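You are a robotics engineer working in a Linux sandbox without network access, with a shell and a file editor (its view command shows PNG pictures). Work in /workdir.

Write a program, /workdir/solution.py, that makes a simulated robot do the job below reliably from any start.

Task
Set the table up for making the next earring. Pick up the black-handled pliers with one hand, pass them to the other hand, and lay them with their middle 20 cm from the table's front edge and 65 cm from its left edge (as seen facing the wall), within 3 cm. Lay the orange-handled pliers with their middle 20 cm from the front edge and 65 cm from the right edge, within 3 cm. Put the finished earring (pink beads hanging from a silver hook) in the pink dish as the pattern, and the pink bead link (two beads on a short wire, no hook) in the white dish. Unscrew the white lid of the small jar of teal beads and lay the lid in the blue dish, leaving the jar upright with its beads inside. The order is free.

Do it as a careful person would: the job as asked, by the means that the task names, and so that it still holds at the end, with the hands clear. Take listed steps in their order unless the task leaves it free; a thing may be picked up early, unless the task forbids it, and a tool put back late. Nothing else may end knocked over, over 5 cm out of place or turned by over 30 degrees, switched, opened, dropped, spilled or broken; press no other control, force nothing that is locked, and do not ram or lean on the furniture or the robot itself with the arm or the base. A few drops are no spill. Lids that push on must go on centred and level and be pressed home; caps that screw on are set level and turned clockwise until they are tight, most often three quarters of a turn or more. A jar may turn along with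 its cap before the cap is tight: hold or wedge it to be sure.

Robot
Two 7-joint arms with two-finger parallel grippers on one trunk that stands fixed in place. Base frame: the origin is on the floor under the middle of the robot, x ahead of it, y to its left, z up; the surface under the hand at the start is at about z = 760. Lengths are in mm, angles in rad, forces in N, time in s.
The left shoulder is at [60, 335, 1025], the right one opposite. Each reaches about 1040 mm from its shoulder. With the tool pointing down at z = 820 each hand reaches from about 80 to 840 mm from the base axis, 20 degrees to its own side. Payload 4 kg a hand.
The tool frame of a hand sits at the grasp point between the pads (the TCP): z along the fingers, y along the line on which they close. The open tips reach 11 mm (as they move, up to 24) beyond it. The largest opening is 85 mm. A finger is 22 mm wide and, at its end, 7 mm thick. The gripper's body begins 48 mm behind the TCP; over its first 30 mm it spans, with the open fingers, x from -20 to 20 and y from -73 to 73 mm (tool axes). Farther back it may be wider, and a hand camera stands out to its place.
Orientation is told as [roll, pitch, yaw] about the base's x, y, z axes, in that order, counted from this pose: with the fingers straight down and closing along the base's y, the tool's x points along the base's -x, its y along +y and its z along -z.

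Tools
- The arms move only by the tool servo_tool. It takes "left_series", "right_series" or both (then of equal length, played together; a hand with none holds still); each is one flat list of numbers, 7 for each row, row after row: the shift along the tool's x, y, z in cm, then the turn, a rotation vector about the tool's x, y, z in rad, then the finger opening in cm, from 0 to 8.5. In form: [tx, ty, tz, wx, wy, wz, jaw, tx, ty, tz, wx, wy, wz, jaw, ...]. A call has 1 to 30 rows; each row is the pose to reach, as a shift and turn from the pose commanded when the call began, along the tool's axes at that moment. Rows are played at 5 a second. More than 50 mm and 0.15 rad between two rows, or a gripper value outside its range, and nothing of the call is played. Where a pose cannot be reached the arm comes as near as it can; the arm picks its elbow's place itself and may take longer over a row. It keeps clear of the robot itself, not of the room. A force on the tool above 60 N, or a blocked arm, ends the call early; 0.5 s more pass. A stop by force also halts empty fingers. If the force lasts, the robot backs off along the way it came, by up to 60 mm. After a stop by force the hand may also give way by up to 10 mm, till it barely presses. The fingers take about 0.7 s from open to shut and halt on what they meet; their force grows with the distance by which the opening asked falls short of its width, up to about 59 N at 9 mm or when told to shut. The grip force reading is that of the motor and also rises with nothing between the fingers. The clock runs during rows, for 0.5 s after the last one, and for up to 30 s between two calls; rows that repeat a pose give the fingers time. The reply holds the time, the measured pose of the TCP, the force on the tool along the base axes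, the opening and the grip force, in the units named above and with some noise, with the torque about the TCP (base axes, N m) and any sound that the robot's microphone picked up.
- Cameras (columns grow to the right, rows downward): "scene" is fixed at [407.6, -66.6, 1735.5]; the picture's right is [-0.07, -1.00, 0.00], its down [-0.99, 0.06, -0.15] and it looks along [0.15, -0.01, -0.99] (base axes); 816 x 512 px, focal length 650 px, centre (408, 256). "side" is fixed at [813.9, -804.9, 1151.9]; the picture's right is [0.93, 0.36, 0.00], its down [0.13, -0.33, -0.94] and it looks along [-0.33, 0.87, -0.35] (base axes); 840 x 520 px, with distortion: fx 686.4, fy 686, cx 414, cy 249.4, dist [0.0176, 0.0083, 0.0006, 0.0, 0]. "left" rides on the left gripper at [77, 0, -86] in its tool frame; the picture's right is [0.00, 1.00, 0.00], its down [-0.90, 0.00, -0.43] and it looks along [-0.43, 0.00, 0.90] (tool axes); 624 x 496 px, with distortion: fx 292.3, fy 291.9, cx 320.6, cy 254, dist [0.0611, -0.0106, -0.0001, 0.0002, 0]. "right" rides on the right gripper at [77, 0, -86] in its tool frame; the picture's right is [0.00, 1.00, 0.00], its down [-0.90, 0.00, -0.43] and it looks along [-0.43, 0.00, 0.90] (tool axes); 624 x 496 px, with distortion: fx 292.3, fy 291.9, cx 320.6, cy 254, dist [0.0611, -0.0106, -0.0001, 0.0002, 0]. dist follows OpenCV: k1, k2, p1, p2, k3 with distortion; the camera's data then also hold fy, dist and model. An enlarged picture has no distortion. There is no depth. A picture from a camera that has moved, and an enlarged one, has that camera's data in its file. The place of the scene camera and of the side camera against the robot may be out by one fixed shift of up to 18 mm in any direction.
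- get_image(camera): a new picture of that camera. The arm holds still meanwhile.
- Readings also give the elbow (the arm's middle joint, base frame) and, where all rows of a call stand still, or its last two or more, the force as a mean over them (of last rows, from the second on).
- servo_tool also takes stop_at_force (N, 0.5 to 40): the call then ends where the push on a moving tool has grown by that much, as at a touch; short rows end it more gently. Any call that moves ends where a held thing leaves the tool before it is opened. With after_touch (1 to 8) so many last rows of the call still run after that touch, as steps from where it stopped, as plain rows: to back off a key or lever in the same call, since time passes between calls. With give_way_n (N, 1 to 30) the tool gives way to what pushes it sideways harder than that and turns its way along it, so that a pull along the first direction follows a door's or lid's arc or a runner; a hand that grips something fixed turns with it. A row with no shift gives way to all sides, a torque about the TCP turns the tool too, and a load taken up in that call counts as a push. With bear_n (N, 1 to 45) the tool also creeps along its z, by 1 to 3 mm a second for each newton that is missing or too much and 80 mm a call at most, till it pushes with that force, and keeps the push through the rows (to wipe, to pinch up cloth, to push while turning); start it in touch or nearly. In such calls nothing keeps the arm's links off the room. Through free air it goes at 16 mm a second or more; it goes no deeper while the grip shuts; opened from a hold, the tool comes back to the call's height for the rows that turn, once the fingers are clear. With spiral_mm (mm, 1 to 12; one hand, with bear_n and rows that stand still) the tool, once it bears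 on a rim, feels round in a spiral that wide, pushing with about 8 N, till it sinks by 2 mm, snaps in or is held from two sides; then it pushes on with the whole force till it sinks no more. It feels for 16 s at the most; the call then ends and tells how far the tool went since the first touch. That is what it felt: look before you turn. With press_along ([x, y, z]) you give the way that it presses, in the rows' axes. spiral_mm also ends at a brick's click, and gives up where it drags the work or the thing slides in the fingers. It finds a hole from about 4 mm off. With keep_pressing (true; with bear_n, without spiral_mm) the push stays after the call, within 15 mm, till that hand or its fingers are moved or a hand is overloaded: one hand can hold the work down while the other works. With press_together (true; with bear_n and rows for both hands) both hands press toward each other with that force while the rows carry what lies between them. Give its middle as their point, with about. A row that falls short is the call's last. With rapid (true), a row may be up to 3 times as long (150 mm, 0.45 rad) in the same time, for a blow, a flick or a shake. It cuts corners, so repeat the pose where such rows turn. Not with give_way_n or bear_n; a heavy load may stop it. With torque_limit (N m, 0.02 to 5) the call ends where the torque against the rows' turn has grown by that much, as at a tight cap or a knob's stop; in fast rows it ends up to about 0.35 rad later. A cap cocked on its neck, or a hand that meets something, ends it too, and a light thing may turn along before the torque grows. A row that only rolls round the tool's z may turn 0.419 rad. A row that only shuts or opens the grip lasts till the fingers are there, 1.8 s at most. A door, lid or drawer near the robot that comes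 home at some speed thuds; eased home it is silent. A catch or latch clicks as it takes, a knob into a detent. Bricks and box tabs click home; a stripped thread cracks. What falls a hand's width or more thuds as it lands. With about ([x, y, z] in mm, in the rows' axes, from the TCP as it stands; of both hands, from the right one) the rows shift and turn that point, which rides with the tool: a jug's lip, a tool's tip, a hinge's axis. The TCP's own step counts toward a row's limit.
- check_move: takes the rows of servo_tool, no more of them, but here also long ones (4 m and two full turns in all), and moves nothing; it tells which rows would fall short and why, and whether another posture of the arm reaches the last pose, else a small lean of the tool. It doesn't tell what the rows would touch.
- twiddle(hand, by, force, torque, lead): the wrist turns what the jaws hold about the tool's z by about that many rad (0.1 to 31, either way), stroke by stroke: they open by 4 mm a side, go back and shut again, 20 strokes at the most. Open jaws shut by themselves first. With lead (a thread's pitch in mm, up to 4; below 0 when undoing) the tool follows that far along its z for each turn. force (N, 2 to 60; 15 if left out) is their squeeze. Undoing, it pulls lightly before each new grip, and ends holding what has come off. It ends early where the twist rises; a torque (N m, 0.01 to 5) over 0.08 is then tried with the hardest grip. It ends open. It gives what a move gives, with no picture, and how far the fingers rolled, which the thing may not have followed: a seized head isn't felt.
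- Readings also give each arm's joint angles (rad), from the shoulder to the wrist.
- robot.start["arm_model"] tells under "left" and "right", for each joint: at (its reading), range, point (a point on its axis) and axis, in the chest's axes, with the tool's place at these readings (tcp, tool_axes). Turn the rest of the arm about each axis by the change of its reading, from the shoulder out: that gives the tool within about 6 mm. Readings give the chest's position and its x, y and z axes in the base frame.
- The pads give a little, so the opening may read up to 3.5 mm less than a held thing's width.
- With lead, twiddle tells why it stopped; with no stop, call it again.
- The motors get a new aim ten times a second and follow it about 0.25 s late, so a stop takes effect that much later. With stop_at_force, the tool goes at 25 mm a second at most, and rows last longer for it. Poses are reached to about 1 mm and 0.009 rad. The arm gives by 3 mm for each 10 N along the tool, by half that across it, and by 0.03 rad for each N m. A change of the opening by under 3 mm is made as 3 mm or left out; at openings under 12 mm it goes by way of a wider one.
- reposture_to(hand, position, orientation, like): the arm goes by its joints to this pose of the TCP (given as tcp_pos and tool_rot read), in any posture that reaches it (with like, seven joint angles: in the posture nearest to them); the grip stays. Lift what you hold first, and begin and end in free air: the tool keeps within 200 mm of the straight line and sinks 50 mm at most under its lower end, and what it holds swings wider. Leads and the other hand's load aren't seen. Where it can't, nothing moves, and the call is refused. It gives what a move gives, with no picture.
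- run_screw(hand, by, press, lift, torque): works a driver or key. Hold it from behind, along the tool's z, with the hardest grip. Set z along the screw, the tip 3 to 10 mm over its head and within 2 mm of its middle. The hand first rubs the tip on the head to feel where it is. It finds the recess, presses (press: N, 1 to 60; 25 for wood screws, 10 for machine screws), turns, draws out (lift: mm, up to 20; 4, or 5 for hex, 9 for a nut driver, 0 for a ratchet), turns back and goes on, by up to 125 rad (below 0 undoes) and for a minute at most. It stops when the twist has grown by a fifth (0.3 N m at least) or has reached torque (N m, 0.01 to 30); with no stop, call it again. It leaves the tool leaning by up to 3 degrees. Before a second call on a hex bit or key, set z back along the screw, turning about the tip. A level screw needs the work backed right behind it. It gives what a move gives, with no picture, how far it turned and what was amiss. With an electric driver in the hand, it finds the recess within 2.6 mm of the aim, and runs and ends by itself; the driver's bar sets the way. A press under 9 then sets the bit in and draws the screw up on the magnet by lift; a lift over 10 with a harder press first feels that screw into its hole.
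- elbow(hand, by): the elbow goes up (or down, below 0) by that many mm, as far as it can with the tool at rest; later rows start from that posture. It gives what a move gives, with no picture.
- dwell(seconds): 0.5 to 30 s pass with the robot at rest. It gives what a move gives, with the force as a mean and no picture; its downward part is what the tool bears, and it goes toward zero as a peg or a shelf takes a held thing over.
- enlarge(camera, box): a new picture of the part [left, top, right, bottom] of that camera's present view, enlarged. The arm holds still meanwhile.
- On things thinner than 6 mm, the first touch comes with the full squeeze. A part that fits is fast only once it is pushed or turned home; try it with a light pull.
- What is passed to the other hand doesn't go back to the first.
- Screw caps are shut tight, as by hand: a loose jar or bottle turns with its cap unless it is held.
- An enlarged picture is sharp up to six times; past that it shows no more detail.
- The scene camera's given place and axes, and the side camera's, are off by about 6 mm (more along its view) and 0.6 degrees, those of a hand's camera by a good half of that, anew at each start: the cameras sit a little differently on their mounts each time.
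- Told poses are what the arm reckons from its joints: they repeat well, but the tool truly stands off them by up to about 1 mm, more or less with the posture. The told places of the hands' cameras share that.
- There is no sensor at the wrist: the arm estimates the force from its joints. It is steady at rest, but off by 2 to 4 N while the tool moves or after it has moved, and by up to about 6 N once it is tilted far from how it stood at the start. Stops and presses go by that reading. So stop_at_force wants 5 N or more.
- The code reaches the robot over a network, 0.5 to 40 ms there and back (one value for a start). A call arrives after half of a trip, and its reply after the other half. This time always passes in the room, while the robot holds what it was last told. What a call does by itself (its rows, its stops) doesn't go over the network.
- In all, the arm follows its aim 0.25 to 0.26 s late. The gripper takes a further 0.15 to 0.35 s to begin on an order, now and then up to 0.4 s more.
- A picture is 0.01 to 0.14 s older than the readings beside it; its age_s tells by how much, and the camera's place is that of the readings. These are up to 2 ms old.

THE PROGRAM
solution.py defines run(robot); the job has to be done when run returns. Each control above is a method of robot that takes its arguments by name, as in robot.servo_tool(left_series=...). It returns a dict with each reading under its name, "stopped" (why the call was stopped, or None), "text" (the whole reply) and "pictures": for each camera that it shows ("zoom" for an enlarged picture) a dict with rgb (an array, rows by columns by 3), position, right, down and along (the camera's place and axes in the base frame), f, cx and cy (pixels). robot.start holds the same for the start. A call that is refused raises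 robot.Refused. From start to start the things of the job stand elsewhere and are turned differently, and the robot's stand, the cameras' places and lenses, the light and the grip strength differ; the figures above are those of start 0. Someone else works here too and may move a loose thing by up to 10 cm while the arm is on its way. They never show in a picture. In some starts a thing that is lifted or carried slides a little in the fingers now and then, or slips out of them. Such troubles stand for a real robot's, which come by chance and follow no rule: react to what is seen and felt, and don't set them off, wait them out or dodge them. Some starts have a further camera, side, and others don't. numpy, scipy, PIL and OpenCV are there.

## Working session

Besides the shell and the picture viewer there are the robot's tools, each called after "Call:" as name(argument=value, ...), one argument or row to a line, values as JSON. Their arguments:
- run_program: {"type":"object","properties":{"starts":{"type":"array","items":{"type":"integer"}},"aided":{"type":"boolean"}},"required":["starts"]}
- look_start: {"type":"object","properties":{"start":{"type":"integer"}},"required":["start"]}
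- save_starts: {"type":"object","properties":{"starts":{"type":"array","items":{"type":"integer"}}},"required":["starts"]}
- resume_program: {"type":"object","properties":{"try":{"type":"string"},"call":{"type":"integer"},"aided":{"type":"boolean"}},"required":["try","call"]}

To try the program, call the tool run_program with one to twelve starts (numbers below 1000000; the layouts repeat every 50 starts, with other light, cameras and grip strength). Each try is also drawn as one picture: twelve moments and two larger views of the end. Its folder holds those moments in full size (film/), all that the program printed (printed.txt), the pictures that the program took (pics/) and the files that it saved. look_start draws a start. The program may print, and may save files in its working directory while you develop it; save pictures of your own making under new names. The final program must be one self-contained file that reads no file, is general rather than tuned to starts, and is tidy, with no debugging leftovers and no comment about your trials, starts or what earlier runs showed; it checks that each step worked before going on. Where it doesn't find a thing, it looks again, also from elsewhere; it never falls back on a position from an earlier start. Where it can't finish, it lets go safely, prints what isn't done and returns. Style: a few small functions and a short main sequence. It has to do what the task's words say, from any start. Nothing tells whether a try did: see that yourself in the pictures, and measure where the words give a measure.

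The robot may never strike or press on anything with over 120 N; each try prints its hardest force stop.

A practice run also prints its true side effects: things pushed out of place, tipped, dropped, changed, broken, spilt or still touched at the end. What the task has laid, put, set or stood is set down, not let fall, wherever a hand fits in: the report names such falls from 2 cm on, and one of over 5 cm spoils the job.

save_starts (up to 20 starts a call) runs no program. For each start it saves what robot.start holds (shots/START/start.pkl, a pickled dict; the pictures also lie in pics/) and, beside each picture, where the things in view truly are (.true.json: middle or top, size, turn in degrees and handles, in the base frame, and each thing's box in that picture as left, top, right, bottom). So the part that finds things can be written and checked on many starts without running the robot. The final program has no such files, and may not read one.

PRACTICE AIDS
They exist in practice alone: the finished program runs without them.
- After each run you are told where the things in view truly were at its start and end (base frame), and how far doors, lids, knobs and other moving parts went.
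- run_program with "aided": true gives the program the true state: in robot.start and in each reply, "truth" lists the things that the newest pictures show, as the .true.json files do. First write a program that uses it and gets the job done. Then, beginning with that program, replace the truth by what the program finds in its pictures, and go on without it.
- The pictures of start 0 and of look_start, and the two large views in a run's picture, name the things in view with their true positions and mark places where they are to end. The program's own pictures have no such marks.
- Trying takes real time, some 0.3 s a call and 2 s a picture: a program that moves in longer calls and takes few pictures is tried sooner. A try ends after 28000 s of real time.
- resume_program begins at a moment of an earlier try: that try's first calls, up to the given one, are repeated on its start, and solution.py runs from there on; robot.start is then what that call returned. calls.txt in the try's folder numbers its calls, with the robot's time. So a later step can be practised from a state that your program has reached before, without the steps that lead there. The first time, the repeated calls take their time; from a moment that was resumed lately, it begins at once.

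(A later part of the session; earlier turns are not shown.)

```bash
cd /workdir/dev; cat p6_steps.py
```

```text
# ---------------------------------------------------------------- the steps
# Each step first looks whether its part of the job stands done and says so; if not, it makes one try.

SLACK, DISH_CLEARANCE = 24.0, 65.0


def in_dish(bench, arm, dish):
    """Whether two pink beads lie in the dish under this arm's camera."""
    xy = bench.places[dish].xy
    pairs = bead_pairs(bench.close_up(arm, bench.picture(arm), above(xy, DISH_FLOOR), 90), xy)
    log('in dish', [(n, (s.xy - xy).round(1).tolist(), round(float(s.score), 2)) for n, s in pairs])  #DEV
    return any(np.linalg.norm(seen.xy - xy) < 30 for _, seen in pairs)


def sort_beads(bench, name):
    dish = BEADS[name]
    if name in bench.history and in_dish(bench, bench.find(dish), dish):
        return True
    bench.history.pop(name, None)
    if dish not in bench.places:
        bench.find(dish)
    bench.find(name)

    def reaches(arm):
        xy = bench.places[dish].xy
        return any(all(arm.posture(above(xy, height), attitude(arm.outward(xy), tilt))[1] > 0.15 for height in (20, 150))
                   for tilt in (0.15, 0.35, 0.75))

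    arm = pick(bench, name, list(bead_holds(name)), {arm: 0 if reaches(arm) else 3 for arm in bench.arms})
    if not reaches(arm):
        set_aside(bench, arm)
        return False
    set_down(bench, over_dish(bench, arm, dish, DISH_FLOOR, middle=(5 * (name == "earring"), 0)))
    bench.history[name] = "sorted"
    return False


def slide_dish(bench, dish, goal):
    """Draws an empty dish a little away from a goal, with the fingertips inside it."""
    hold = Hold((-11, 0, 8), 0, 0.0, 20, 20)
    xy = bench.places[dish].xy
    distance = min(DISH_CLEARANCE + 5 - np.linalg.norm(xy - goal), 44)
    crowding = bench.ground.crowding(xy, {n: s for n, s in bench.places.items() if n != dish})
    rim = above(DISH_RADIUS * unit(YAWS).T, 0)

    def cost(yaw):
        end = xy + distance * unit(yaw)
        return crowding(rim + [*end, 0]) - np.linalg.norm(end - goal) / 10

    way = min(YAWS, key=cost)
    plan = line_up(bench, lambda: [Plan(0, arm, hold._replace(tilt=0.2), bench.places[dish].xy, yaw, 0.0)
                                   for arm in bench.arms for yaw in (way, way + np.pi)], dish)
    if np.linalg.norm(plan.xy - xy) > 8:
        return
    arm, (position, _) = plan.arm, hand_pose(*plan[2:])
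    arm.move(position + 30 * UP)
    if arm.move(position, step=3, stop_at_force=6):
        raise Trouble("something is in the dish")
    bench.history[dish] = "slid"
    arm.move(position + np.r_[(distance + 11) * unit(way), 0], step=4)
    arm.move(position + np.r_[distance * unit(way), 0])
    arm.rise(CARRY)
    bench.find(dish)


def make_room(bench, goal):
    """Looks at the goal, and slides a dish that stands on it just far enough."""
    bench.glance(bench.look(goal), goal)
    for dish in DISHES:
        if dish in bench.places and dish not in bench.history:
            if np.linalg.norm(bench.places[dish].xy - goal) < DISH_CLEARANCE:
                slide_dish(bench, dish, goal)


def hand_over(bench, giver):
    """The other hand takes the pliers by their free handle, in the air; gives that hand's arm."""
    name, given = giver.load
    taker, lift = bench.other(giver), CARRY
    hold = handle_hold(name, -np.sign(given.corner[1]), 5, False, 0.65, depth=3)._replace(opening=32.0)
    place = bench.table_point(230, 750, 1)

    def room(yaw):
        xy = place - placed(PLIERS[name].middles[0], 0, yaw)
        poses = [(giver, hand_pose(given, xy, yaw, lift))] + [(taker, p) for p in approach(Plan(0, taker, hold, xy, yaw, lift))]
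        return min(arm.posture(*pose)[1] for arm, pose in poses) - 0.1 * abs(wrap(yaw + giver.side * np.pi / 2))

    yaw = max(YAWS, key=room)
    xy = place - placed(PLIERS[name].middles[0], 0, yaw)
    bench.bring(giver, hand_pose(given, xy, yaw, lift))
    sight, hover, work = approach(Plan(0, taker, hold, xy, yaw, lift))
    taker.travel(*sight, then=[hover, work])
    seen = fit_pliers(View(bench.picture(taker), place, 110, 0.6, lift + 7), name, xy, yaw)
    log('in hand', (seen.xy - xy).round(1), np.degrees(wrap(seen.yaw - yaw)).round(1), seen.score)  #DEV
    if seen.score < 0.35 or not giver.holds(given.width):
        raise Trouble("the pliers are not where the hand should have them")
    position, axes = hand_pose(hold, seen.xy, seen.yaw, lift)
    taker.jaw = hold.opening
    taker.move(position + 45 * (UP - axes[:, 2]) / 2, axes)
    if taker.move(position, step=4, stop_at_force=6):
        raise Trouble("the second hand met something")
    close_on(taker, hold.width)
    giver.load, taker.load = None, (name, hold)
    bench.history[name] = taker
    giver.grip(given.opening)
    giver.move(giver.position - 70 * giver.axes[:, 2])
    return taker


def lay_pliers(bench, name, side, passing=False):
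    goal = bench.table_point(200, 650, side)
    taker = bench.history.get(name)
    if taker:
        bench.find(name)
        seen = bench.places[name]
        log('pliers off by', miss(name, seen.xy, seen.yaw, goal))  #DEV
        if miss(name, seen.xy, seen.yaw, goal) < SLACK + 2:
            return True
    make_room(bench, goal)
    bench.find(name)
    if passing and not taker:
        holds = [(0, handle_hold(name, handle, index, True, 0.75)) for handle in (1, -1) for index in (11, 12)]
        giver = pick(bench, name, holds, {bench.arms[1]: 0, bench.arms[0]: 1})
        lay(bench, hand_over(bench, giver), goal, SLACK, dearest=4.2)
    else:
        arms = [taker] if passing else bench.arms
        arm = pick(bench, name, list(pliers_holds(name)), {arm: 0.2 * (arm.side != side) for arm in arms})
        bench.history[name] = arm
        lay(bench, arm, goal, SLACK)
    return False


JAR_HOLD = Hold((-5.5, 0, 2), 0, 0.95, 46.0, 66.0)
LID_HOLD = Hold((-2, 0, 3), 0, 0.6, 45.0, 57.0)
STROKE = np.linspace(-0.5, 0.5, 10)


def hold_jar(bench):
    """One hand takes the jar low down, from a side that leaves the other hand room to turn the lid."""
    def turnable(arm, xy, yaw):
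        plans = [Plan(0, arm, LID_HOLD, xy, yaw + np.pi + turn, JAR_HEIGHT - LID_HEIGHT) for turn in STROKE[::3]]
        return min(arm.posture(*pose)[1] for plan in plans for pose in approach(plan)[1:]) > 0.1

    def plans():
        xy = bench.places["jar"].xy
        return [Plan(0 if turnable(bench.other(arm), xy, yaw) else 20, arm, JAR_HOLD, xy, yaw, 0.0)
                for arm in bench.arms for yaw in YAWS]

    plan = line_up(bench, plans, "jar")
    if plan.arm.move(hand_pose(*plan[2:])[0], step=4.5, stop_at_force=6):
        raise Trouble("something is in the way")
    close_on(plan.arm, JAR_HOLD.width)
    return plan


def unscrew(bench):
    """Turns the lid stroke by stroke till a light pull lifts it; gives the arm that then has it."""
    held = hold_jar(bench)
    arm, middle, lift = bench.other(held.arm), held.yaw + np.pi, JAR_HEIGHT - LID_HEIGHT

    def stroke(xy, lift):
        return [hand_pose(LID_HOLD, xy, middle + turn, lift) for turn in STROKE]

    sight = sight_pose(above(held.xy, lift), attitude(middle, LID_HOLD.tilt))
    arm.travel(*sight, then=stroke(held.xy, lift)[::3])
    picture = bench.picture(arm)
    lids = find_lids(dict(picture, free=np.ones_like(picture["free"])), held.xy, 45, JAR_HEIGHT)
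    log('lid', [((s.xy - held.xy).round(1), s.score) for s in lids])  #DEV
    if not lids or np.linalg.norm(lids[0].xy - held.xy) > 12:
        raise Trouble("the lid is not where it should be")
    position, axes = stroke(lids[0].xy, lift)[0]
    arm.jaw = LID_HOLD.opening
    arm.move(position + 35 * UP, axes)
    if arm.move(position, step=4, stop_at_force=6):
        raise Trouble("the hand met something over the lid")
    for count in range(24):
        poses = stroke(lids[0].xy, lift + 0.4 * count)
        close_on(arm, LID_HOLD.width)
        offset = arm.position - poses[0][0]
        arm.play([(position + offset, axes, arm.jaw) for position, axes in poses[1:]])
        if not arm.move(arm.position + 14 * UP, step=1.5, stop_at_force=8) and arm.holds(LID_HOLD.width):
            arm.load = ("lid", LID_HOLD)
            bench.history["jar"] = "open"
            arm.move(arm.position + 20 * UP - 30 * arm.axes[:, 2])
            arm.move(arm.position - np.r_[110 * unit(middle), 0])
            return arm
        arm.grip(LID_HOLD.opening)
        arm.play([(position, axes, arm.jaw) for position, axes in poses[::-1]])
    raise Trouble("the lid does not come off")


def lid_in_dish(bench, arm):
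    xy = bench.places["blue dish"].xy
    picture = bench.picture(arm)
    lids = find_lids(picture, xy, 45, DISH_FLOOR + LID_HEIGHT)
    log('lid in dish', [((s.xy - xy).round(1), s.score) for s in lids])  #DEV
    return any(np.linalg.norm(seen.xy - xy) < 20 for seen in lids)


def move_lid(bench):
    if "jar" in bench.history:
        if lid_in_dish(bench, bench.find("blue dish")):
            return True
        jar = bench.places["jar"].xy
        if bench.spot(bench.look(jar, least_tilt=0.75), "jar", jar):
            del bench.history["jar"]
    if "jar" in bench.history:
        bench.find("lid")
        holds = [(tilt, Hold((*(-(2 if tilt > 0.5 else 7) * unit(turn)), 0), turn, tilt, 45.0, 57.0))
                 for turn in YAWS for tilt in (0.3, 0.6)]
        arm = pick(bench, "lid", holds, dict.fromkeys(bench.arms, 0))
    else:
        bench.find("blue dish")
        bench.find("jar")
        arm = unscrew(bench)
    plan = over_dish(bench, arm, "blue dish", DISH_FLOOR + 12)
    arm.lower(hand_pose(*plan[2:])[0])
    release(bench, plan._replace(hold=plan.hold._replace(opening=50.0)))
    return False


STEPS = {
    "put the earring in the pink dish": lambda bench: sort_beads(bench, "earring"),
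    "put the bead link in the white dish": lambda bench: sort_beads(bench, "link"),
    "lay the orange pliers": lambda bench: lay_pliers(bench, "orange pliers", -1),
    "pass and lay the black pliers": lambda bench: lay_pliers(bench, "black pliers", 1, passing=True),
    "unscrew the lid and lay it in the blue dish": move_lid}


# ---------------------------------------------------------------- the job

def clear_hands(bench):
    """Sets down whatever is still held and brings both hands out of the way."""
    for arm in sorted(bench.arms, key=lambda arm: -arm.position[2]):
        if arm.load and arm.holds(arm.load[1].width):
            set_aside(bench, arm)
        elif arm.load:
            bench.places[arm.load[0]] = Seen(arm.position[:2], 0.0, 0.0)
        arm.load = None
        bench.park(arm)
    return True


def let_go(bench):
    """The last resort: a load goes straight down till something bears it, and is left there."""
    for arm in bench.arms:
        if arm.load:
            arm.play(arm.line(above(arm.position, 0), arm.axes, 4.0), stop_at_force=6)
        arm.load = None
        bench.withdraw(arm)


def attempt(bench, step):
    try:
        return step(bench)
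    except (Trouble, bench.robot.Refused) as trouble:
        log('TROUBLE', trouble)  #DEV
        print('trouble:', str(trouble)[:60])  #DEV
        return None


def free_hands(bench):
    if not any(attempt(bench, clear_hands) for _ in range(3)):
        attempt(bench, let_go)


def persist(bench, step):
    """Repeats a step till it finds its part done; after a trouble the hands are freed first."""
    for _ in range(7):
        done = attempt(bench, step)
        if done:
            return True
        if done is None:
            free_hands(bench)
    return False


def run(robot):
    bench, undone = Bench(robot), list(STEPS)
    if persist(bench, survey):
        # The second round checks that all still stands, and mends what doesn't.
        for _ in range(2):
            undone = [name for name, step in STEPS.items()
                      if (not ONLY or any(word in name for word in ONLY)) and not log('=====', name)  #DEV
                      if not persist(bench, step)]
    free_hands(bench)
    for name in undone:
        print("Not done:", name)
```

```bash
cd /workdir/dev; cat p4_bench.py
```

```text
# ---------------------------------------------------------------- the table and what is on it

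CARRY = 85.0
CAMERA, SIGHT = np.array([77.0, 0.0, -86.0]), np.array([-0.174, 0.0, 0.985])


def sight_pose(point, axes):
    """The pose at carrying height from which the hand's camera sees the point just past the fingers."""
    ray, camera = axes @ SIGHT, axes @ CAMERA
    return point + ray * (CARRY + 25 + camera[2]) / ray[2] - camera, axes


def disc(radius):
    return cv2.getStructuringElement(cv2.MORPH_ELLIPSE, (2 * radius + 1,) * 2)


class Ground:
    """A map, in cells of 1 mm, of how high the things seen by the hands' cameras may be."""
    ORIGIN = np.array([-400, -1400])

    def __init__(self):
        self.heights = np.zeros((2000, 2800), np.uint8)

    def patch(self, centre, radius):
        x, y = np.rint(centre[:2]).astype(int) - self.ORIGIN
        return self.heights[x - radius:x + radius + 1, y - radius:y + radius + 1]

    def note(self, picture, centre, rounds):
        view = View(picture, np.rint(centre), 170, 1.0, 3)
        inner = ndimage.binary_erosion(view.valid, iterations=5)
        tone = np.where(view.valid[..., None], view.tone, 0)
        marks = np.abs(tone - blur(tone, 2)).max(2) > 0.07
        coloured = np.uint8(np.ptp(blur(tone, 1), axis=2) > 0.25) & (tone.max(2) > -0.9)
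        bulky = cv2.morphologyEx(coloured, cv2.MORPH_OPEN, disc(9))
        heights = np.max([4 * marks, 12 * (coloured | (tone.max(2) < -0.9)), 65 * bulky], 0)
        for xy in rounds:
            heights[view.near(xy, DISH_RADIUS + 6)] = 0
        self.patch(centre, 170)[inner] = heights[inner]

    def erase(self, points):
        for xy in points:
            self.patch(xy, 6)[:] = 0

    def crowding(self, centre, places):
        """A function that tells how much a set of points near `centre` gets in the way of things."""
        guess = self.patch(centre, 260).astype(np.float32)
        corner = np.rint(centre[:2]) - 260
        xy = corner + np.moveaxis(np.indices(guess.shape), 0, -1)
        sure = np.minimum(guess, 20)
        for name, seen in places.items():
            r = np.linalg.norm(xy - seen.xy, axis=-1)
            if name in DISHES:
                sure[r < 41] = np.interp(r[r < 41], [25, 38], [DISH_FLOOR, DISH_HEIGHT])
            elif name == "jar":
                sure[r < 24] = JAR_HEIGHT
        layers = np.stack([cv2.dilate(image, disc(margin)) for image, margin in
                           ((sure, 1), (sure, 4), (sure, 10), (guess, 6))], -1)

        def cost(points):
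            points = points[points[:, 2] < TABLE + 70]
            x, y = np.clip(np.rint(points[:, :2] - corner).astype(int), 0, 520).T
            depth = (layers[x, y] - np.maximum(points[:, 2:] - TABLE, 0)).max(0, initial=0)
            return np.minimum(depth / 8, 1) @ [3.0, 0.8, 0.2, 0.3]
        return cost


class Bench:
    """The robot at its table, and where the things were last seen."""

    def __init__(self, robot):
        readings = dict(robot.start)
        self.robot = robot
        self.arms = [Arm(robot, name, readings) for name in ("left", "right")]
        self.ground = Ground()
        self.corners, self.places, self.history = {}, {}, {}
        self.blocked = []

    def other(self, arm):
        return self.arms[arm is self.arms[0]]

    def table_point(self, from_front, from_side, side):
        """The point this far from the front edge and from the left (1) or right (-1) edge."""
        inward = bearing(self.corners[-side] - self.corners[side])
        return self.corners[side] + from_side * unit(inward) + from_front * unit(inward + side * np.pi / 2)

    def withdraw(self, arm):
        """Frees an empty hand from whatever is between its fingers and lifts it."""
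        if arm.load is None and arm.read("grip_force") > 3:
            arm.grip(min(arm.read("opening") + 14, OPEN))
        if arm.position[2] < TABLE + CARRY + 10:
            arm.rise(TABLE + CARRY + 25 - arm.position[2])

    def park(self, arm):
        position = np.array([430.0, 50 + 520 * arm.side, 1040])
        if np.linalg.norm(arm.position - position) > 20:
            self.withdraw(arm)
            arm.jaw = arm.jaw if arm.load else OPEN
            arm.travel(position, attitude(1.2 * arm.side, 0.44))

    def bring(self, arm, pose, then=()):
        """Makes way for this arm and brings it to a pose over the table."""
        self.park(self.other(arm))
        self.withdraw(arm)
        arm.jaw = arm.jaw if arm.load else OPEN
        arm.travel(*pose, then=then)

    def picture(self, arm, enlarged=None):
        """What the hand's camera sees, or the part `enlarged` of that; the hands are masked out."""
        if enlarged is None:
            picture = self.robot.get_image(camera=arm.name)["pictures"][arm.name]
        else:
            picture = self.robot.enlarge(camera=arm.name, box=[int(b) for b in enlarged])["pictures"]["zoom"]
        picture = remount(picture, arm.mount)
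        solids = arm.solids()[:13] + self.other(arm).solids() + carried_solids(arm)
        picture = dict(picture, free=uncovered(picture, solids))
        keep(picture)  #DEV
        return picture

    def close_up(self, arm, picture, point, size):
        """An enlarged picture of `size` round a point of the hand's present picture."""
        half = size * picture["f"] / ((point - picture["position"]) @ picture["along"]) * np.array([0.63, 0.5])
        centre = np.clip(project(picture, point), half, picture["rgb"].shape[1::-1] - half)
        return self.picture(arm, [*(centre - half), *(centre + half)])

    def glance(self, arm, xy):
        """Takes a picture and notes the dishes and the clutter round `xy`."""
        picture = self.picture(arm)
        dishes = [(name, seen) for name, seen in find_dishes(picture, xy, 190) if name in DISHES]
        self.places.update(dishes[::-1])
        self.ground.note(picture, xy, [seen.xy for _, seen in dishes])
        log('glance', arm.name, xy.round(), [(n, s.xy.round(1).tolist(), round(float(s.score), 2)) for n, s in dishes])  #DEV
        return picture

    def look_pose(self, arm, xy, least_tilt=0.0):
        """A pose to look from; toward the back, where tall things stand, the hand leans in from the front."""
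        if xy[0] > self.corners[1][0] + 520:
            least_tilt = max(least_tilt, 0.55)
        options = itertools.product((0, 0.6, -0.6, 1.2, -1.2, 1.8, -1.8), (0.35, 0.55, 0.75, 0.95, 1.1))
        for turn, tilt in sorted(options, key=lambda option: 0.2 * abs(option[0]) + option[1]):
            pose = arm.ducked(*sight_pose(above(xy, 0), attitude(arm.outward(xy) + turn, tilt)))
            if tilt >= least_tilt and arm.posture(*pose)[1] > 0.12:
                return pose
        return None

    def look(self, xy, arms=None, least_tilt=0.0):
        """Brings the handiest camera over a place; gives its arm."""
        def effort(arm):
            return np.linalg.norm(arm.shoulder[:2] - xy) - 150 * (arm.position[2] < 1020)

        for arm in sorted(arms or self.arms, key=effort):
            pose = self.look_pose(arm, xy, least_tilt)
            if pose:
                self.bring(arm, pose)
                return arm
        return None

    def spot(self, arm, name, xy):
        """The thing, if the hand's camera shows it from where it is."""
        picture = self.glance(arm, xy)
        found = recognise(name, picture, xy, 190)
        if name in BEADS:
            specks = [s for s in found if s.score > 0.085 or s.score > 0.04 and np.linalg.norm(s.xy - xy) < 12]
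            found = self.tell_beads(arm, picture, name, sorted(specks, key=lambda s: np.linalg.norm(s.xy - xy)))
        elif name == "jar":
            found = [seen for seen in found if shows_teal(picture, seen.xy)]
        log('spot', name, [(s.xy.round(1).tolist(), round(np.degrees(s.yaw)), round(float(s.score), 2)) for s in found])  #DEV
        if found:
            self.places[name] = found[0]
        return found[0] if found else None

    def tell_beads(self, arm, picture, name, specks):
        """Enlarges the specks till one is the thing; once the other pair of beads is sorted, any pair left is."""
        filled = [self.places[dish].xy for other, dish in BEADS.items() if other != name and other in self.history]
        for speck in [s for s in specks if all(np.linalg.norm(s.xy - xy) > DISH_RADIUS for xy in filled)][:4]:
            pairs = bead_pairs(self.close_up(arm, picture, above(speck.xy, 3), 76), speck.xy)
            pairs = {name if filled else kind: seen for kind, seen in pairs
                     if all(np.linalg.norm(seen.xy - xy) > DISH_RADIUS for xy in filled)}
            self.places.update(pairs)
            if name in pairs:
                return [pairs[name]]
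        return []

    def overview(self):
        """The fixed camera's picture, with the empty hands out of its way."""
        for arm in self.arms:
            if arm.load is None:
                self.park(arm)
        picture = self.robot.get_image(camera="scene")["pictures"]["scene"]
        keep(picture)  #DEV
        return picture

    def leads(self, name):
        """Places to look for a thing: where it was, where the fixed camera suggests, then all over."""
        if name in self.places:
            yield self.places[name].xy
        for seen in recognise(name, self.overview(), self.table_point(380, 750, 1), 560)[:4]:
            yield seen.xy
        for from_side, from_front in itertools.product((640, 860, 420, 1080), (180, 390, 600)):
            yield self.table_point(from_front, from_side, 1)

    def find(self, name, arms=None):
        """Looks at the thing from close by; gives the arm whose camera is then over it."""
        for xy in self.leads(name):
            for _ in range(3):
                arm = self.look(xy, arms, least_tilt=0.75 * (name == "jar"))
                seen = arm and self.spot(arm, name, xy)
                if not seen:
                    break
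                if np.linalg.norm(seen.xy - xy) < 60:
                    return arm
                xy = seen.xy
        self.places.pop(name, None)
        raise Trouble(f"the {name} was not found")


def calibrate(bench, arm, corner):
    """Checks the hand's camera against its fingertips, seen before bare table; gives a picture of the corner."""
    axes = attitude(arm.side * np.pi / 2, 0.44)
    for from_front, from_side in ((135, 70), (135, 150), (160, 230), (135, 70)):
        arm.travel(above(corner + [from_front, -from_side * arm.side], 235) - axes @ CAMERA, axes)
        picture, opening = bench.picture(arm), float(arm.read("opening"))
        tips = {side: bench.close_up(arm, picture, arm.position + arm.axes @ [0, side * opening / 2, 11], 34)
                for side in (-1, 1)}
        mount = fit_mount(tips, arm.position, arm.axes, opening)
        log('mount', mount)  #DEV
        if np.all(np.abs(mount) < [10, 10, 20, 0.025]):
            arm.mount = mount
            break
    return remount(picture, arm.mount)


def survey(bench):
    """Measures the table's front corners with the hands' cameras, and takes stock of the things."""
    for arm in bench.arms:
        bench.park(arm)
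    for arm in bench.arms:
        arm.mount = np.zeros(4)
        rough = table_corner(bench.picture(arm), np.array([300.0, 50 + 750 * arm.side]), arm.side, 220)
        if rough is None:
            raise Trouble("the table's corner was not found")
        exact = table_corner(calibrate(bench, arm, rough), rough, arm.side, 40)
        bench.corners[arm.side] = rough if exact is None else exact
        bench.park(arm)
    for arm in bench.arms:
        arm.cabinet = bench.table_point(CABINET_FRONT, 750, 1)[0]
    picture = bench.overview()
    for name in (*DISHES, *PLIERS, "jar"):
        for seen in recognise(name, picture, bench.table_point(380, 750, 1), 560)[:1]:
            bench.places[name] = seen
    log('stock', {n: s.xy.round().tolist() for n, s in bench.places.items()})  #DEV
    return True
```

```bash
cd /workdir/dev; cat p2_vision.py p3_find.py; cat ed.py build.py brief.sh lg.sh
```

```text
# ---------------------------------------------------------------- pictures

def project(picture, points):
    """Pixel (column, row) of base-frame points."""
    rays = points - picture["position"]
    flat = np.stack([rays @ picture["right"], rays @ picture["down"]], -1)
    flat /= np.maximum(rays @ picture["along"], 1.0)[..., None]
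    k1, k2 = picture.get("dist", (0, 0))[:2]
    r2 = np.minimum((flat ** 2).sum(-1, keepdims=True), 3.0)
    focal = [picture["f"], picture.get("fy", picture["f"])]
    return flat * (1 + k1 * r2 + k2 * r2 ** 2) * focal + [picture["cx"] - 0.5, picture["cy"] - 0.5]


def remount(picture, mount):
    """The picture with its camera shifted along its own axes and rolled by `mount`."""
    axes = np.stack([picture["right"], picture["down"], picture["along"]], 1)
    right, down, _ = (axes @ Rotation.from_euler("z", mount[3]).as_matrix()).T
    return dict(picture, position=picture["position"] + axes @ mount[:3], right=right, down=down)


def uncovered(picture, solids):
    """Mask of the pixels that these convex solids, given as sets of points, leave free."""
    free = np.ones(picture["rgb"].shape[:2], np.uint8)
    for points in solids:
        if np.all((points - picture["position"]) @ picture["along"] > 1):
            cv2.fillConvexPoly(free, cv2.convexHull(project(picture, points).astype(np.int32)), 0)
    return free


def pad_outline(opening, side):
    """The rounded end of a pad's inner face, in the tool frame."""
    arc = np.linspace(0, np.pi, 40)
    x = PAD_CORNER * np.cos(arc) + np.sign(np.cos(arc)) * (11 - PAD_CORNER)
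    z = tip_reach(opening) - PAD_CORNER * (1 - np.sin(arc))
    return np.stack([x, np.full(40, side * opening / 2), z], 1)


def pad_pixels(picture, side):
    """Pixels of the dark pad face in an enlarged picture of a fingertip."""
    grey = cv2.GaussianBlur(picture["rgb"].mean(2), (0, 0), 1.2)
    dark, light = np.percentile(grey, [4, 75])
    labels, _ = ndimage.label(ndimage.binary_opening(grey < dark + 0.22 * (light - dark), iterations=3))
    sizes = np.bincount(labels.ravel())[1:]
    return np.argwhere(labels == 1 + np.argmax(sizes))[:, ::-1]


def fit_mount(pictures, position, axes, opening):
    """The camera's correction that puts both fingertips where they are seen."""
    def extremes(pixels, side):
        return np.array([pixels[:, 1].min(), (side * pixels[:, 0]).min()])

    seen = {side: extremes(pad_pixels(p, side), side) - 0.5 for side, p in pictures.items()}

    def errors(mount):
        return np.concatenate([
            extremes(project(remount(p, mount), position + pad_outline(opening, side) @ axes.T), side) - seen[side]
            for side, p in pictures.items()])

    return least_squares(errors, np.zeros(4), x_scale=[1, 1, 1, 0.01]).x


class View:
    """A square of one level over the table as seen from above: rows run along x, columns along y.

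    `tone` holds the logarithm of each colour against that of the bare table."""

    def __init__(self, picture, centre, radius, cell, height):
        steps = np.arange(-radius, radius + cell / 2, cell)
        self.cell, self.corner = cell, np.asarray(centre[:2]) - radius
        self.xy = centre[:2] + np.stack(np.meshgrid(steps, steps, indexing="ij"), -1)
        pixels = project(picture, above(self.xy, height)).astype(np.float32)
        free = picture.get("free", np.ones(picture["rgb"].shape[:2], np.uint8))
        self.valid = cv2.remap(free, pixels, None, cv2.INTER_NEAREST) > 0
        shrink = picture["f"] * cell / (picture["position"][2] - TABLE)
        rgb = cv2.GaussianBlur(picture["rgb"].astype(np.float32), (0, 0), max(0.4 * shrink, 0.5))
        self.tone = np.log(cv2.remap(rgb, pixels, None, cv2.INTER_LINEAR, borderMode=cv2.BORDER_REPLICATE) + 8)
        self.tone -= table_tone(picture["rgb"][free > 0])
        self.tone[~self.valid] = 0

    def mix(self, red, green, blue):
        return self.tone @ np.float32([red, green, blue])

    def sample(self, image, xy):
        index = np.moveaxis((xy - self.corner) / self.cell, -1, 0)
        return ndimage.map_coordinates(image, index, order=1, mode="nearest")

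    def near(self, xy, radius):
        return np.linalg.norm(self.xy - xy[:2], axis=-1) < radius


def table_tone(pixels):
    """The table is the commonest of the brighter colours."""
    tones = np.log(pixels.reshape(-1, 3)[::7].astype(np.float32) + 8)
    grey = tones.mean(1)
    return np.median(tones[grey > np.percentile(grey, 40)], 0)


# ---------------------------------------------------------------- recognising things

DEBUG = False  #DEV
Seen = namedtuple("Seen", "xy yaw score")
Pliers = namedtuple("Pliers", "handle nose middles colour")

# Pliers lie with the pivot at the origin and the nose along x; `handle` is the left one's centre line,
# and `middles` are the middle of the whole tool and that of the half that carries the pivot.
PLIERS = {
    "black pliers": Pliers(
        along([(-25, 20), (-34.5, 30), (-43.5, 36.5), (-53.5, 41.2), (-63.5, 44), (-74.5, 45.4), (-83, 45.2)], 16),
        30, np.array([(-30, 0), (-33, -20)]), (-0.33, -0.33, -0.33, 0.6)),
    "orange pliers": Pliers(
        along([(-17, 11.8), (-27, 13.4), (-37, 17.5), (-47, 22), (-57, 25.8), (-67, 28), (-77, 28.8), (-83, 28.4)], 16),
        37, np.array([(-25, 0), (-26, -10)]), (1.0, -0.4, -0.6, 0.4))}
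# The earring's hook from its hinge, which is 8 mm from the middle of the two beads.
HOOK = along([(3.5, 0), (8, 0), (10.5, 3), (13.8, 4.5), (16.6, 3.2), (17.4, -0.4), (16, -7.4), (17.5, -14.5)], 30)
BEADS = {"earring": "pink dish", "link": "white dish"}
DISHES = ("pink dish", "white dish", "blue dish")
DISH_RADIUS, DISH_HEIGHT, DISH_FLOOR = 39.5, 23.0, 3.0
LID_RADIUS, LID_HEIGHT, JAR_HEIGHT = 22.3, 12.0, 61.0


def blur(image, sigma):
    return cv2.GaussianBlur(np.asarray(image, np.float32), (0, 0), sigma)


def grain(picture):
    """The size of a pixel on the table."""
    return float(np.clip((picture["position"][2] - TABLE) / picture["f"], 0.6, 1.5))


def peaks(view, score, least, apart):
    """The best places of a score map, as indices."""
    tops = np.argwhere((score > least) & (score == ndimage.maximum_filter(score, int(apart / view.cell))))
    return sorted(map(tuple, tops), key=lambda k: -score[k])[:12]


def table_corner(picture, guess, side, radius):
    """The table's front corner on this side: where it is brighter than the floor along both edges."""
    view = View(picture, guess, radius + 150, 1.5, 0)
    light, inner = view.mix(0.33, 0.33, 0.33), ndimage.binary_erosion(view.valid, iterations=6)
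    steps = []
    for axis, sign in ((0, 1), (1, -side)):
        step = sign * ndimage.gaussian_filter(light, 1.5, order=np.eye(2, dtype=int)[axis]) * inner
        inward = 1 if axis else -side
        mean = ndimage.uniform_filter1d(np.tanh(step / 0.1), 81, axis=1 - axis, origin=-40 * inward)
        steps.append(np.maximum(mean, 0))
    score = steps[0] * steps[1] * view.near(guess, radius)
    best = np.unravel_index(np.argmax(score), score.shape)
    log('corner', side, view.xy[best].round(1), score[best])  #DEV
    return view.xy[best] if score[best] > 0.05 else None


def rings(view, radius, least):
    """Circles of this radius, scored by the share of their rim that shows as a sharp edge."""
    tone = blur(view.tone, 0.7)
    slope = cv2.Sobel(tone, cv2.CV_32F, 0, 1) + 1j * cv2.Sobel(tone, cv2.CV_32F, 1, 0)
    inner = ndimage.binary_erosion(view.valid, iterations=4)
    if not inner.any():
        return []
    energy = (np.abs(slope) ** 2).sum(2)
    window = int(5 / view.cell) | 3
    crest = energy - ndimage.minimum_filter(energy, window)
    crest /= ndimage.maximum_filter(energy, window) + 3 * np.median(energy[inner]) + 0.002
    edges = (slope ** 2).sum(2) / (energy + 1e-9) * np.sqrt(crest) * inner
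    span = np.arange(-int(radius / view.cell) - 3, int(radius / view.cell) + 4) * view.cell
    offsets = span[:, None] + 1j * span
    rim = np.exp(-((np.abs(offsets) - radius) / max(view.cell, 1.0)) ** 2)
    kernel = rim * np.exp(2j * np.angle(offsets)) / rim.sum()
    score = sum(cv2.filter2D(np.float32(part(edges)), -1, np.float32(part(kernel)), borderType=cv2.BORDER_CONSTANT)
                for part in (np.real, np.imag))
    return [Seen(view.xy[k], 0.0, score[k]) for k in peaks(view, score, least, radius)]


def glaze(view, xy, inner, outer):
    """The colour of a pale, ring-shaped patch: pink, blue, white or None."""
    tones = view.tone[view.near(xy, outer) & ~view.near(xy, inner) & view.valid]
    if len(tones) < 30 or np.percentile(tones.max(1), 12) < -0.75:
        return None
    red, green, blue = np.median(tones, 0)
    if DEBUG: print('     glaze', xy, np.round([red - green, blue - red, green, np.percentile(tones.max(1), 12)], 2))  #DEV
    if abs(red - green) < 0.07:
        return "white" if abs(blue - red) < 0.17 else None
    return "pink" if 0.07 < red - green < 0.35 else "blue" if blue - red > 0.07 else None


def find_dishes(picture, centre, radius):
    view = View(picture, centre, radius, grain(picture), DISH_HEIGHT)
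    return [(f"{glaze(view, ring.xy, 28, 38)} dish", ring) for ring in rings(view, DISH_RADIUS, 0.42)]


def find_lids(picture, centre, radius, height):
    view = View(picture, centre, radius, grain(picture), height)
    return [ring for ring in rings(view, LID_RADIUS, 0.45) if glaze(view, ring.xy, 0, 19) == "white"
            and view.mix(0, 1, 0)[view.near(ring.xy, 19)].mean() > -0.05]


def shows_teal(picture, xy):
    """Whether teal beads are seen in the lower half of a jar that stands here."""
    foot = above(xy + 17 * unit(np.arange(12) * np.pi / 6).T, 3)
    jar = uncovered(picture, [np.r_[foot, foot + 30 * UP]]) == 0
    tones = np.log(blur(picture["rgb"], 0.7)[jar] + 8) - table_tone(picture["rgb"][picture["free"] > 0])
    return np.sum((tones @ [-1, 0.5, 0.5] > 0.055) & (tones[:, 1] < -0.1)) > 0.04 * len(tones)


def pliers_marks(kind):
    """Points on the handles (weight above 0) and beside them (below 0)."""
    handle = PLIERS[kind].handle
    across = np.gradient(handle, axis=0) @ [[0, 1], [-1, 0]]
    across /= np.linalg.norm(across, axis=1, keepdims=True)
    offsets, weights = (0, -2.5, 2.5, -8, 8, -12, 12), (1 / 3,) * 3 + (-1 / 4,) * 4
    points = np.concatenate([handle + offset * across for offset in offsets])
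    return np.concatenate([points, points * [1, -1]]), np.tile(np.repeat(weights, len(handle)), 2) / (2 * len(handle))


def handle_colour(view, kind):
    *mix, least = PLIERS[kind].colour
    return np.clip((view.mix(*mix) - least) / 0.4, 0, 1)


def fit_pliers(view, kind, xy, yaw):
    """The pliers' pose, starting from a rough one."""
    points, weights = pliers_marks(kind)
    evidence, pose = handle_colour(view, kind), np.r_[xy, 50 * yaw]
    for sigma in (4.0, 1.2):
        image = blur(evidence, sigma / view.cell)
        fit = minimize(lambda p: -view.sample(image, placed(points, p[:2], p[2] / 50)) @ weights, pose,
                       method="Nelder-Mead", options=dict(initial_simplex=pose + sigma * np.eye(4, 3), xatol=0.05))
        pose = fit.x
    return Seen(pose[:2], wrap(pose[2] / 50), -fit.fun)


def find_pliers(picture, centre, radius, kind):
    view = View(picture, centre, radius, 2.5, 7)
    evidence = blur(handle_colour(view, kind), 0.8)
    points, weights = pliers_marks(kind)
    yaws, scores = np.linspace(-np.pi, np.pi, 48, endpoint=False), []
    for yaw in yaws:
        kernel = np.zeros((65, 65), np.float32)
        np.add.at(kernel, tuple(np.rint(placed(points + [50, 0], 0, yaw) / view.cell + 32).astype(int).T), weights)
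        scores.append(cv2.filter2D(evidence, -1, kernel, borderType=cv2.BORDER_CONSTANT))
    best, fine = yaws[np.argmax(scores, 0)], View(picture, centre, radius, grain(picture), 7)
    fits = [fit_pliers(fine, kind, view.xy[k] + 50 * unit(best[k]), best[k])
            for k in peaks(view, np.max(scores, 0), 0.25, 50)[:4]]
    return sorted((f for f in fits if f.score > 0.58), key=lambda f: -f.score)


def pinkness(view):
    """How much pinker than its surroundings each place is."""
    pink, stride = view.mix(0.5, -1, 0.5), max(int(2 / view.cell), 1)
    ground = ndimage.median_filter(pink[::stride, ::stride], int(18 / (stride * view.cell)) | 1)
    return pink - cv2.resize(ground, pink.shape[::-1])


def pink_specks(picture, centre, radius):
    """Places that may be two pink beads side by side on plain ground, the likeliest first."""
    view = View(picture, centre, radius, 1.0, 3)
    pink = blur(pinkness(view), 1.0) * (blur(view.mix(0, -1, 1), 1.5) > -0.03)
    pair = np.max([np.minimum(view.sample(pink, view.xy + 3 * unit(a)), view.sample(pink, view.xy - 3 * unit(a)))
                   for a in np.arange(6) * np.pi / 6], 0)
    mottled = blur(np.abs(view.tone - blur(view.tone, 3)).max(2) > 0.1, 11)
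    plain = np.clip(6 * ((0.55 if grain(picture) < 1.2 else 0.33) - mottled), 0, 1)
    score = np.minimum(blur(pair, 0.7), pink * 1.5) * plain
    return [Seen(view.xy[k], 0.0, score[k]) for k in peaks(view, score, 0.03, 16)]


def bead_pairs(picture, centre):
    """Earrings and links in a close picture; an earring's yaw points from its beads to its hinge."""
    view = View(picture, centre, 42, 0.2, 2.8)
    pink = blur(pinkness(view), 2)
    beads = ndimage.binary_closing(ndimage.binary_opening(pink > 0.09, iterations=3), iterations=5)
    light = view.mix(0.33, 0.33, 0.33)
    wire = np.clip(blur(np.abs(blur(light, 0.8) - blur(light, 4)), 3) / 0.05 - 0.3, 0, 1)
    wire *= ndimage.binary_erosion(view.valid, iterations=10) & ~ndimage.binary_dilation(beads, iterations=5)
    hue = blur(view.tone - light[..., None], 3)
    motley = np.abs(hue - blur(hue, 15)).max(2) > 0.04
    labels, count = ndimage.label(beads)
    found = []
    for label in range(1, count + 1):
        cells = view.xy[labels == label]
        spread, axes = np.linalg.eigh(np.cov(cells.T))
        width, length = np.sqrt(spread)
        if DEBUG: print('     blob', cells.mean(0), len(cells) * .04, width, length)  #DEV
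        if not (0.8 < width < 1.9 and 2.5 < length < 4.1):
            continue
        xy, axis = cells.mean(0), bearing(axes[:, 1])
        loops = view.sample(wire, placed(list(itertools.product((-9, -8, 8, 9), (-1, 1))), xy, axis)).mean()
        if DEBUG: print('     loops', loops)  #DEV
        if loops < 0.25 or motley[view.near(xy, 24) & ~view.near(xy, 8)].mean() > 0.25:
            continue
        score, yaw = max((view.sample(wire, placed(HOOK * [1, flip], xy + 8 * unit(yaw), yaw + fold)).mean(), yaw)
                         for yaw in (axis, axis + np.pi) for flip in (1, -1) for fold in np.arange(-2.2, 2.2, 0.04))
        found.append(("earring" if score > 0.5 else "link", Seen(xy, wrap(yaw), score)))
    return found


def recognise(name, picture, centre, radius):
    """Where the thing may be in this picture, the likeliest place first."""
    if name in PLIERS:
        return find_pliers(picture, centre, radius, name)
    if name in DISHES:
        return [seen for kind, seen in find_dishes(picture, centre, radius) if kind == name]
    if name in BEADS:
        return pink_specks(picture, centre, radius)
    return find_lids(picture, centre, radius, JAR_HEIGHT if name == "jar" else LID_HEIGHT)
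def sub(f,a,b):
    s=open(f).read(); assert s.count(a)==1,(f,s.count(a),a); open(f,'w').write(s.replace(a,b))
def between(f,a,b,new):
    s=open(f).read(); i=s.index(a); j=s.index(b,i) if b else len(s); open(f,'w').write(s[:i]+new+s[j:])
F1,F2,F3,F4,F5,F6='p1_motion.py p2_vision.py p3_find.py p4_bench.py p5_handle.py p6_steps.py'.split()
import sys,os
only=[a for a in sys.argv[1:] if a!='final']
s=''.join(open(f'/workdir/dev/{f}').read() for f in sorted(os.listdir('/workdir/dev')) if f[0]=='p' and f[1].isdigit() and f.endswith('.py'))
if 'final' in sys.argv:
    s=''.join(l for l in s.splitlines(True) if '#DEV' not in l)
    while '\n\n\n\n' in s: s=s.replace('\n\n\n\n','\n\n\n')
else: s=s.replace('ONLY = []','ONLY = %r'%only)
open('/workdir/solution.py','w').write(s); compile(s,'s','exec'); print(len(s.splitlines()),'lines')
#!/bin/bash
# brief.sh RUN section : plans, grips, touches and troubles only
/workdir/dev/lg.sh $1 "$2" | grep -E "^(=====|plan|TROUBLE|repost|lid|spot|in |pliers|room)|TOUCH|stopped|jaw [0-9.]+ ([1-9][0-9]|[5-9])" | sed -E 's/ T \[[^]]*\]//; s/stopped in row/row/; s/; the commanded.*//' | awk '{k=$0; if($0~/jaw/){split($0,a,"jaw "); k=int(a[2]) $2} if(k!=p||$0~/TOUCH|row/)print; p=k}' | cut -c1-${C:-130}
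#!/bin/bash
# lg.sh RUNDIR-glob section-regex [lines]
f=$(ls -d /workdir/runs/$1/log.txt | head -1)
awk -v pat="$2" '/^=====/{on=($0~pat)} on||pat=="" {print}' $f | sed -E 's/\[ +/[/g; s/ +\]/]/g; s/ +/ /g; s/\. / /g; s/\.\]/]/g; s/stopped in row ([0-9]+) \([a-z ]+\): the force on the tool changed by as much as was asked.*got/TOUCH \1/' | cut -c1-${W:-190}
```

```bash
cd /workdir/dev; ls ../runs | tail -12; ./brief.sh 014_start7 "black" | head -70
```

```text
013_start5
013_start6
014_start0
014_start1
014_start14
014_start16
014_start17
014_start19
014_start2
014_start23
014_start24
014_start7
===== pass and lay the black pliers
spot black pliers [([760.2, 121.6], 25, 0.92)]
plan 0.55 right [-69.9 44.8 -0] [-0.13 0.75 10 26] [760.2 121.6] 25
spot black pliers [([756.7, 119.5], 24, 0.85)]
plan 0.35 right [-65.5 44.3 -0] [-0.17 0.75 10 26] [756.7 119.5] 24
 613.4 right [670.7 131.7 785] [0 0 5.9] [14 43 -0] F [-2.1 -2.5 -0.8] jaw 26.5 0.4 [-1.63 0.63 0.39] TOUCH 17 
 616.3 right [670.6 132.5 785.8] [-0.2 0.6 0.8] [14 43 -0] F [-1 -2.3 -1.6] jaw 9.6 43.3 [-1.62 0.64 0.39] 
in hand [5.5 -4.2] -5.3 0.8060768291201035
 634.4 left [493.8 117.4 868.4] [-0.3 0.2 -0.1] [-121 37 -0] F [-2.1 2.7 1.9] jaw 10.9 40.9 [-1.07 1.66 2.69] 
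plan 1.16 left [-39.9 -33.9 -3] [3.74 0.65 10 19] [432.7 237.2] -150
 646.7 left [407.3 167.9 872.7] [-0.1 0.7 0.3] [42 37 0] F [0.2 -1.5 -1.3] jaw 10.9 41.3 [-2.7 -0.56 1.26] 
plan 2.21 left [-39.9 -33.9 -3] [3.74 0.65 10 19] [432.7 237.2] -150
 650.7 left [448.5 281.6 870.8] [0.8 0.4 -0.2] [64 37 -0] F [-0.5 -1.8 -1.1] jaw 10.9 41.2 [-2.75 -0.61 1.26] 
 655.2 left [447.5 280.6 786.9] [-0.2 -0.6 6.6] [64 37 -0] F [-0.8 -1.3 -0.1] jaw 10.9 41.8 [-2.73 -0.4 1.11] TOUCH 15 
spot black pliers [([432.1, 239.1], -151, 0.92)]
pliers off by 24.0350697225976
===== pass and lay the black pliers
spot black pliers [([404.9, 239.1], -68, 0.96)]
pliers off by 78.60912738538896
spot black pliers [([403.8, 239.2], -69, 0.97)]
plan 0.72 left [-46.5 38.4 -0] [2.77 0.3 10 26] [403.8 239.2] -69
spot black pliers [([405.8, 239.8], -68, 0.95)]
plan 0.72 left [-54.6 41.8 -0] [2.9 0.3 10 26] [405.8 239.8] -68
 1283.6 left [423.3 309.6 786] [-0.1 0.2 5.7] [98 17 0] F [-1 0.4 2.6] jaw 26.0 0.1 [-1.94 -1.28 0.06] TOUCH 17 
 1286.2 left [423.4 309.6 786.8] [0 0 0.8] [98 17 -0] F [-0.3 -1.9 2.3] jaw 9.9 51.7 [-1.95 -1.29 0.06] 
 1287.3 left [423.1 310.1 866.1] [-0.3 0.5 -5.7] [99 17 -0] F [-0.5 -1.6 -0.1] jaw 2.9 0.0 [-2.11 -1.4 0.19] row 3 (left hand): th
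TROUBLE row 3 (left hand): the held thing left the tool
spot black pliers [([404.1, 241.6], -69, 0.96)]
spot black pliers [([403.7, 241.1], -69, 0.97)]
pliers off by 79.89940367745693
spot black pliers [([403.6, 240.9], -69, 0.97)]
plan 0.71 left [-46.5 38.4 -0] [2.77 0.3 10 26] [403.6 240.9] -69
spot black pliers [([404.7, 241.0], -69, 0.95)]
plan 0.67 left [-46.5 38.4 -0] [2.77 0.3 10 26] [404.7 241] -69
 1305.2 left [424.6 301.1 785.9] [0.3 -0.3 5.6] [89 17 0] F [-2.1 -1.3 2] jaw 26.0 0.0 [-1.93 -1.22 0.17] TOUCH 16 
 1307.8 left [425.1 301.3 786.7] [0.5 0.2 0.8] [89 17 0] F [-1.7 -1.2 -0.6] jaw 9.9 43.8 [-1.93 -1.22 0.17] 
plan 0.63 left [-46.5 38.4 -0] [2.77 0.3 10 19] [477.5 243.5] -45
 1311.2 left [502 234 869] [-0 -0.7 -1] [114 17 0] F [0.3 -0.3 0.1] jaw 9.9 43.2 [-2.24 -1.49 0.12] 
plan 0.58 left [-46.5 38.4 -0] [2.77 0.3 10 19] [477.5 243.5] -45
 1313.2 left [469.7 307.3 872.4] [-0.7 0.7 0.9] [114 17 0] F [-0.2 -0.8 -0.3] jaw 9.9 43.1 [-2.23 -1.42 0.17] 
 1317.9 left [470.8 306.6 786.7] [0.4 0 5.9] [114 17 0] F [-2.1 -3.1 0.7] jaw 9.9 44.3 [-2.1 -1.28 0.06] TOUCH 16 
spot black pliers [([475.5, 242.5], -47, 0.97)]
pliers off by 16.480385942157454
```

```bash
cd /workdir/dev; W=200 ./lg.sh 014_start7 "earring" | head -50
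```

```text
===== put the earring in the pink dish
pic 10
 33.2 left [782.2 276.4 868.7] [0.1 1 -1.3] [-5 31 0] F [0.4 -2.1 -1.5] T [0.21 -0.07 -0.05] jaw 85.3 0.0 [0.57 0.47 -0.42] 
pic 11
glance left [890 266] []
pic 12
spot earring [([895.8, 270.9], -57, 0.88)]
plan 2.48 left [-4.2 -0.6 0] [0.5 0.65 5.7 19] [895.8 270.9] -57
 35.5 left [783.9 334.1 870.4] [0.5 -0.2 0.4] [-29 38 -0] F [-1.3 0.9 -0.3] T [0.19 -0.15 -0.13] jaw 85.3 0.1 [0.6 0.48 0.27] 
pic 13
glance left [896 271] []
pic 14
spot earring [([895.9, 271.4], -55, 0.84)]
plan 2.63 left [-4.2 -0.6 0] [0.5 0.65 5.7 19] [895.9 271.4] -55
 37.9 left [857.4 276.6 870.4] [-0.4 -0.4 -0.5] [-27 37 0] F [0.3 -0.2 -1.4] T [0.07 0.11 -0.28] jaw 18.7 0.0 [0.59 0.59 0.21] 
 38.9 left [879.8 276.5 826.6] [-0.4 -0.5 0.7] [-27 37 0] F [-1.6 -0.3 -0.1] T [0.14 -0.13 -0.04] jaw 18.7 0.0 [0.59 0.58 0.26] 
 43.0 left [887.8 277.6 785.8] [0.1 0.6 5.6] [-27 37 0] F [-0.4 -0.4 2.1] T [0.22 0.19 0.04] jaw 18.7 0.1 [0.59 0.55 0.28] TOUCH 17 
 43.9 left [888 277.5 785.9] [0.2 -0.1 -0.3] [-27 37 0] F [-0.1 -0.5 1.3] T [0.24 0.18 0.04] jaw 18.7 0.1 [0.59 0.55 0.28] 
 45.4 left [887.8 277.4 785.9] [-0.2 -0.1 0] [-27 37 0] F [0 -0.4 0.4] T [0.25 0.08 0] jaw 6.8 60.1 [0.59 0.55 0.28] 
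 46.7 left [857.7 277.6 871.5] [-0.1 0.2 0.6] [-27 37 0] F [-0.8 0.8 -1.1] T [0.1 -0.17 -0.09] jaw 6.8 59.3 [0.56 0.59 0.23] 
plan 1.08 left [-4.2 -0.6 0] [0.5 0.55 5.7 19] [710.3 -108.2] -105
 49.5 left [685.4 1.2 872.2] [0.3 -0.5 -0.8] [-77 32 0] F [-0.3 -0.4 1.8] T [0.3 0.06 0] jaw 6.8 60.3 [0.57 0.87 0.7] 
pic 15
glance left [709 -113] [('pink dish', [710.8, -107.3], 0.59)]
spot pink dish [([710.8, -107.3], 0, 0.59)]
plan 0.99 left [-4.2 -0.6 0] [0.5 0.55 5.7 19] [710.8 -102.3] -90
 52.4 left [708.7 -94.8 874.1] [0.1 0.4 -0.3] [-61 32 -0] F [-1.4 0 0.1] T [-0.01 -0.19 0.05] jaw 6.8 59.8 [0.61 0.78 0.3] 
 54.0 left [708.5 -95.8 830.4] [-0.1 -0.6 1] [-61 31 -0] F [0.4 -0.3 1.5] T [0.2 0.14 0.06] jaw 6.8 59.9 [0.62 0.71 0.3] 
 57.7 left [708.9 -95 791.8] [0.3 0.2 8.1] [-61 32 -0] F [0.4 0.7 1.2] T [0.07 0.28 -0.03] jaw 1.3 0.1 [0.63 0.63 0.3] TOUCH 16 
 58.6 left [708.3 -94.6 792.1] [-0.6 0.4 -0.3] [-61 31 -0] F [-0.6 0.6 0.8] T [0.11 0.09 -0.15] jaw 2.1 0.1 [0.63 0.64 0.3] 
 60.1 left [708.4 -94.4 793.2] [0.1 0.2 1.1] [-61 31 -0] F [-1 0.5 -0.2] T [0.03 -0.16 0.13] jaw 18.7 0.1 [0.63 0.64 0.3] 
 61.4 left [708 -94.2 877.9] [-0.4 0.2 -0.3] [-61 31 -0] F [-1.9 -0.4 1.5] T [0.21 -0.13 0.11] jaw 18.7 0.1 [0.57 0.79 0.32] 
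 63.6 left [644 -61.4 869.1] [0.4 0.2 -0.9] [-34 20 0] F [-1.3 -1.3 0.4] T [0.43 -0.16 0.02] jaw 85.3 0.1 [0.56 0.81 -0.34] 
pic 16
glance left [711 -107] [('pink dish', [714.1, -109.9], 0.64)]
spot pink dish [([714.1, -109.9], 0, 0.64)]
pic 17
pic 18
in dish []
 65.2 left [643.2 -57.7 870.1] [-0.1 -0.8 0.1] [-34 20 0] F [-1.4 0.3 1.7] T [0.05 -0.21 0.09] jaw 85.3 0.1 [0.58 0.83 -0.35] 
pic 19
glance left [711 -102] [('pink dish', [713.6, -109.2], 0.64)]
spot earring []
 70.0 left [429.7 570.7 1037.4] [-0.3 0.7 -2.6] [69 25 -0] F [-1.4 -0.1 0.1] T [-0.14 -0.35 -0.37] jaw 85.3 0.0 [0.38 0.9 -1.03] 
pic 20
 75.6 left [608.9 253.4 869.6] [0.8 0.8 -0.4] [-9 20 0] F [-0.1 -0.1 -0.8] T [0.02 0.03 -0.06] jaw 85.3 0.0 [0.43 0.48 -0.36] 
pic 21
glance left [688 240] []
pic 22
pic 23
```

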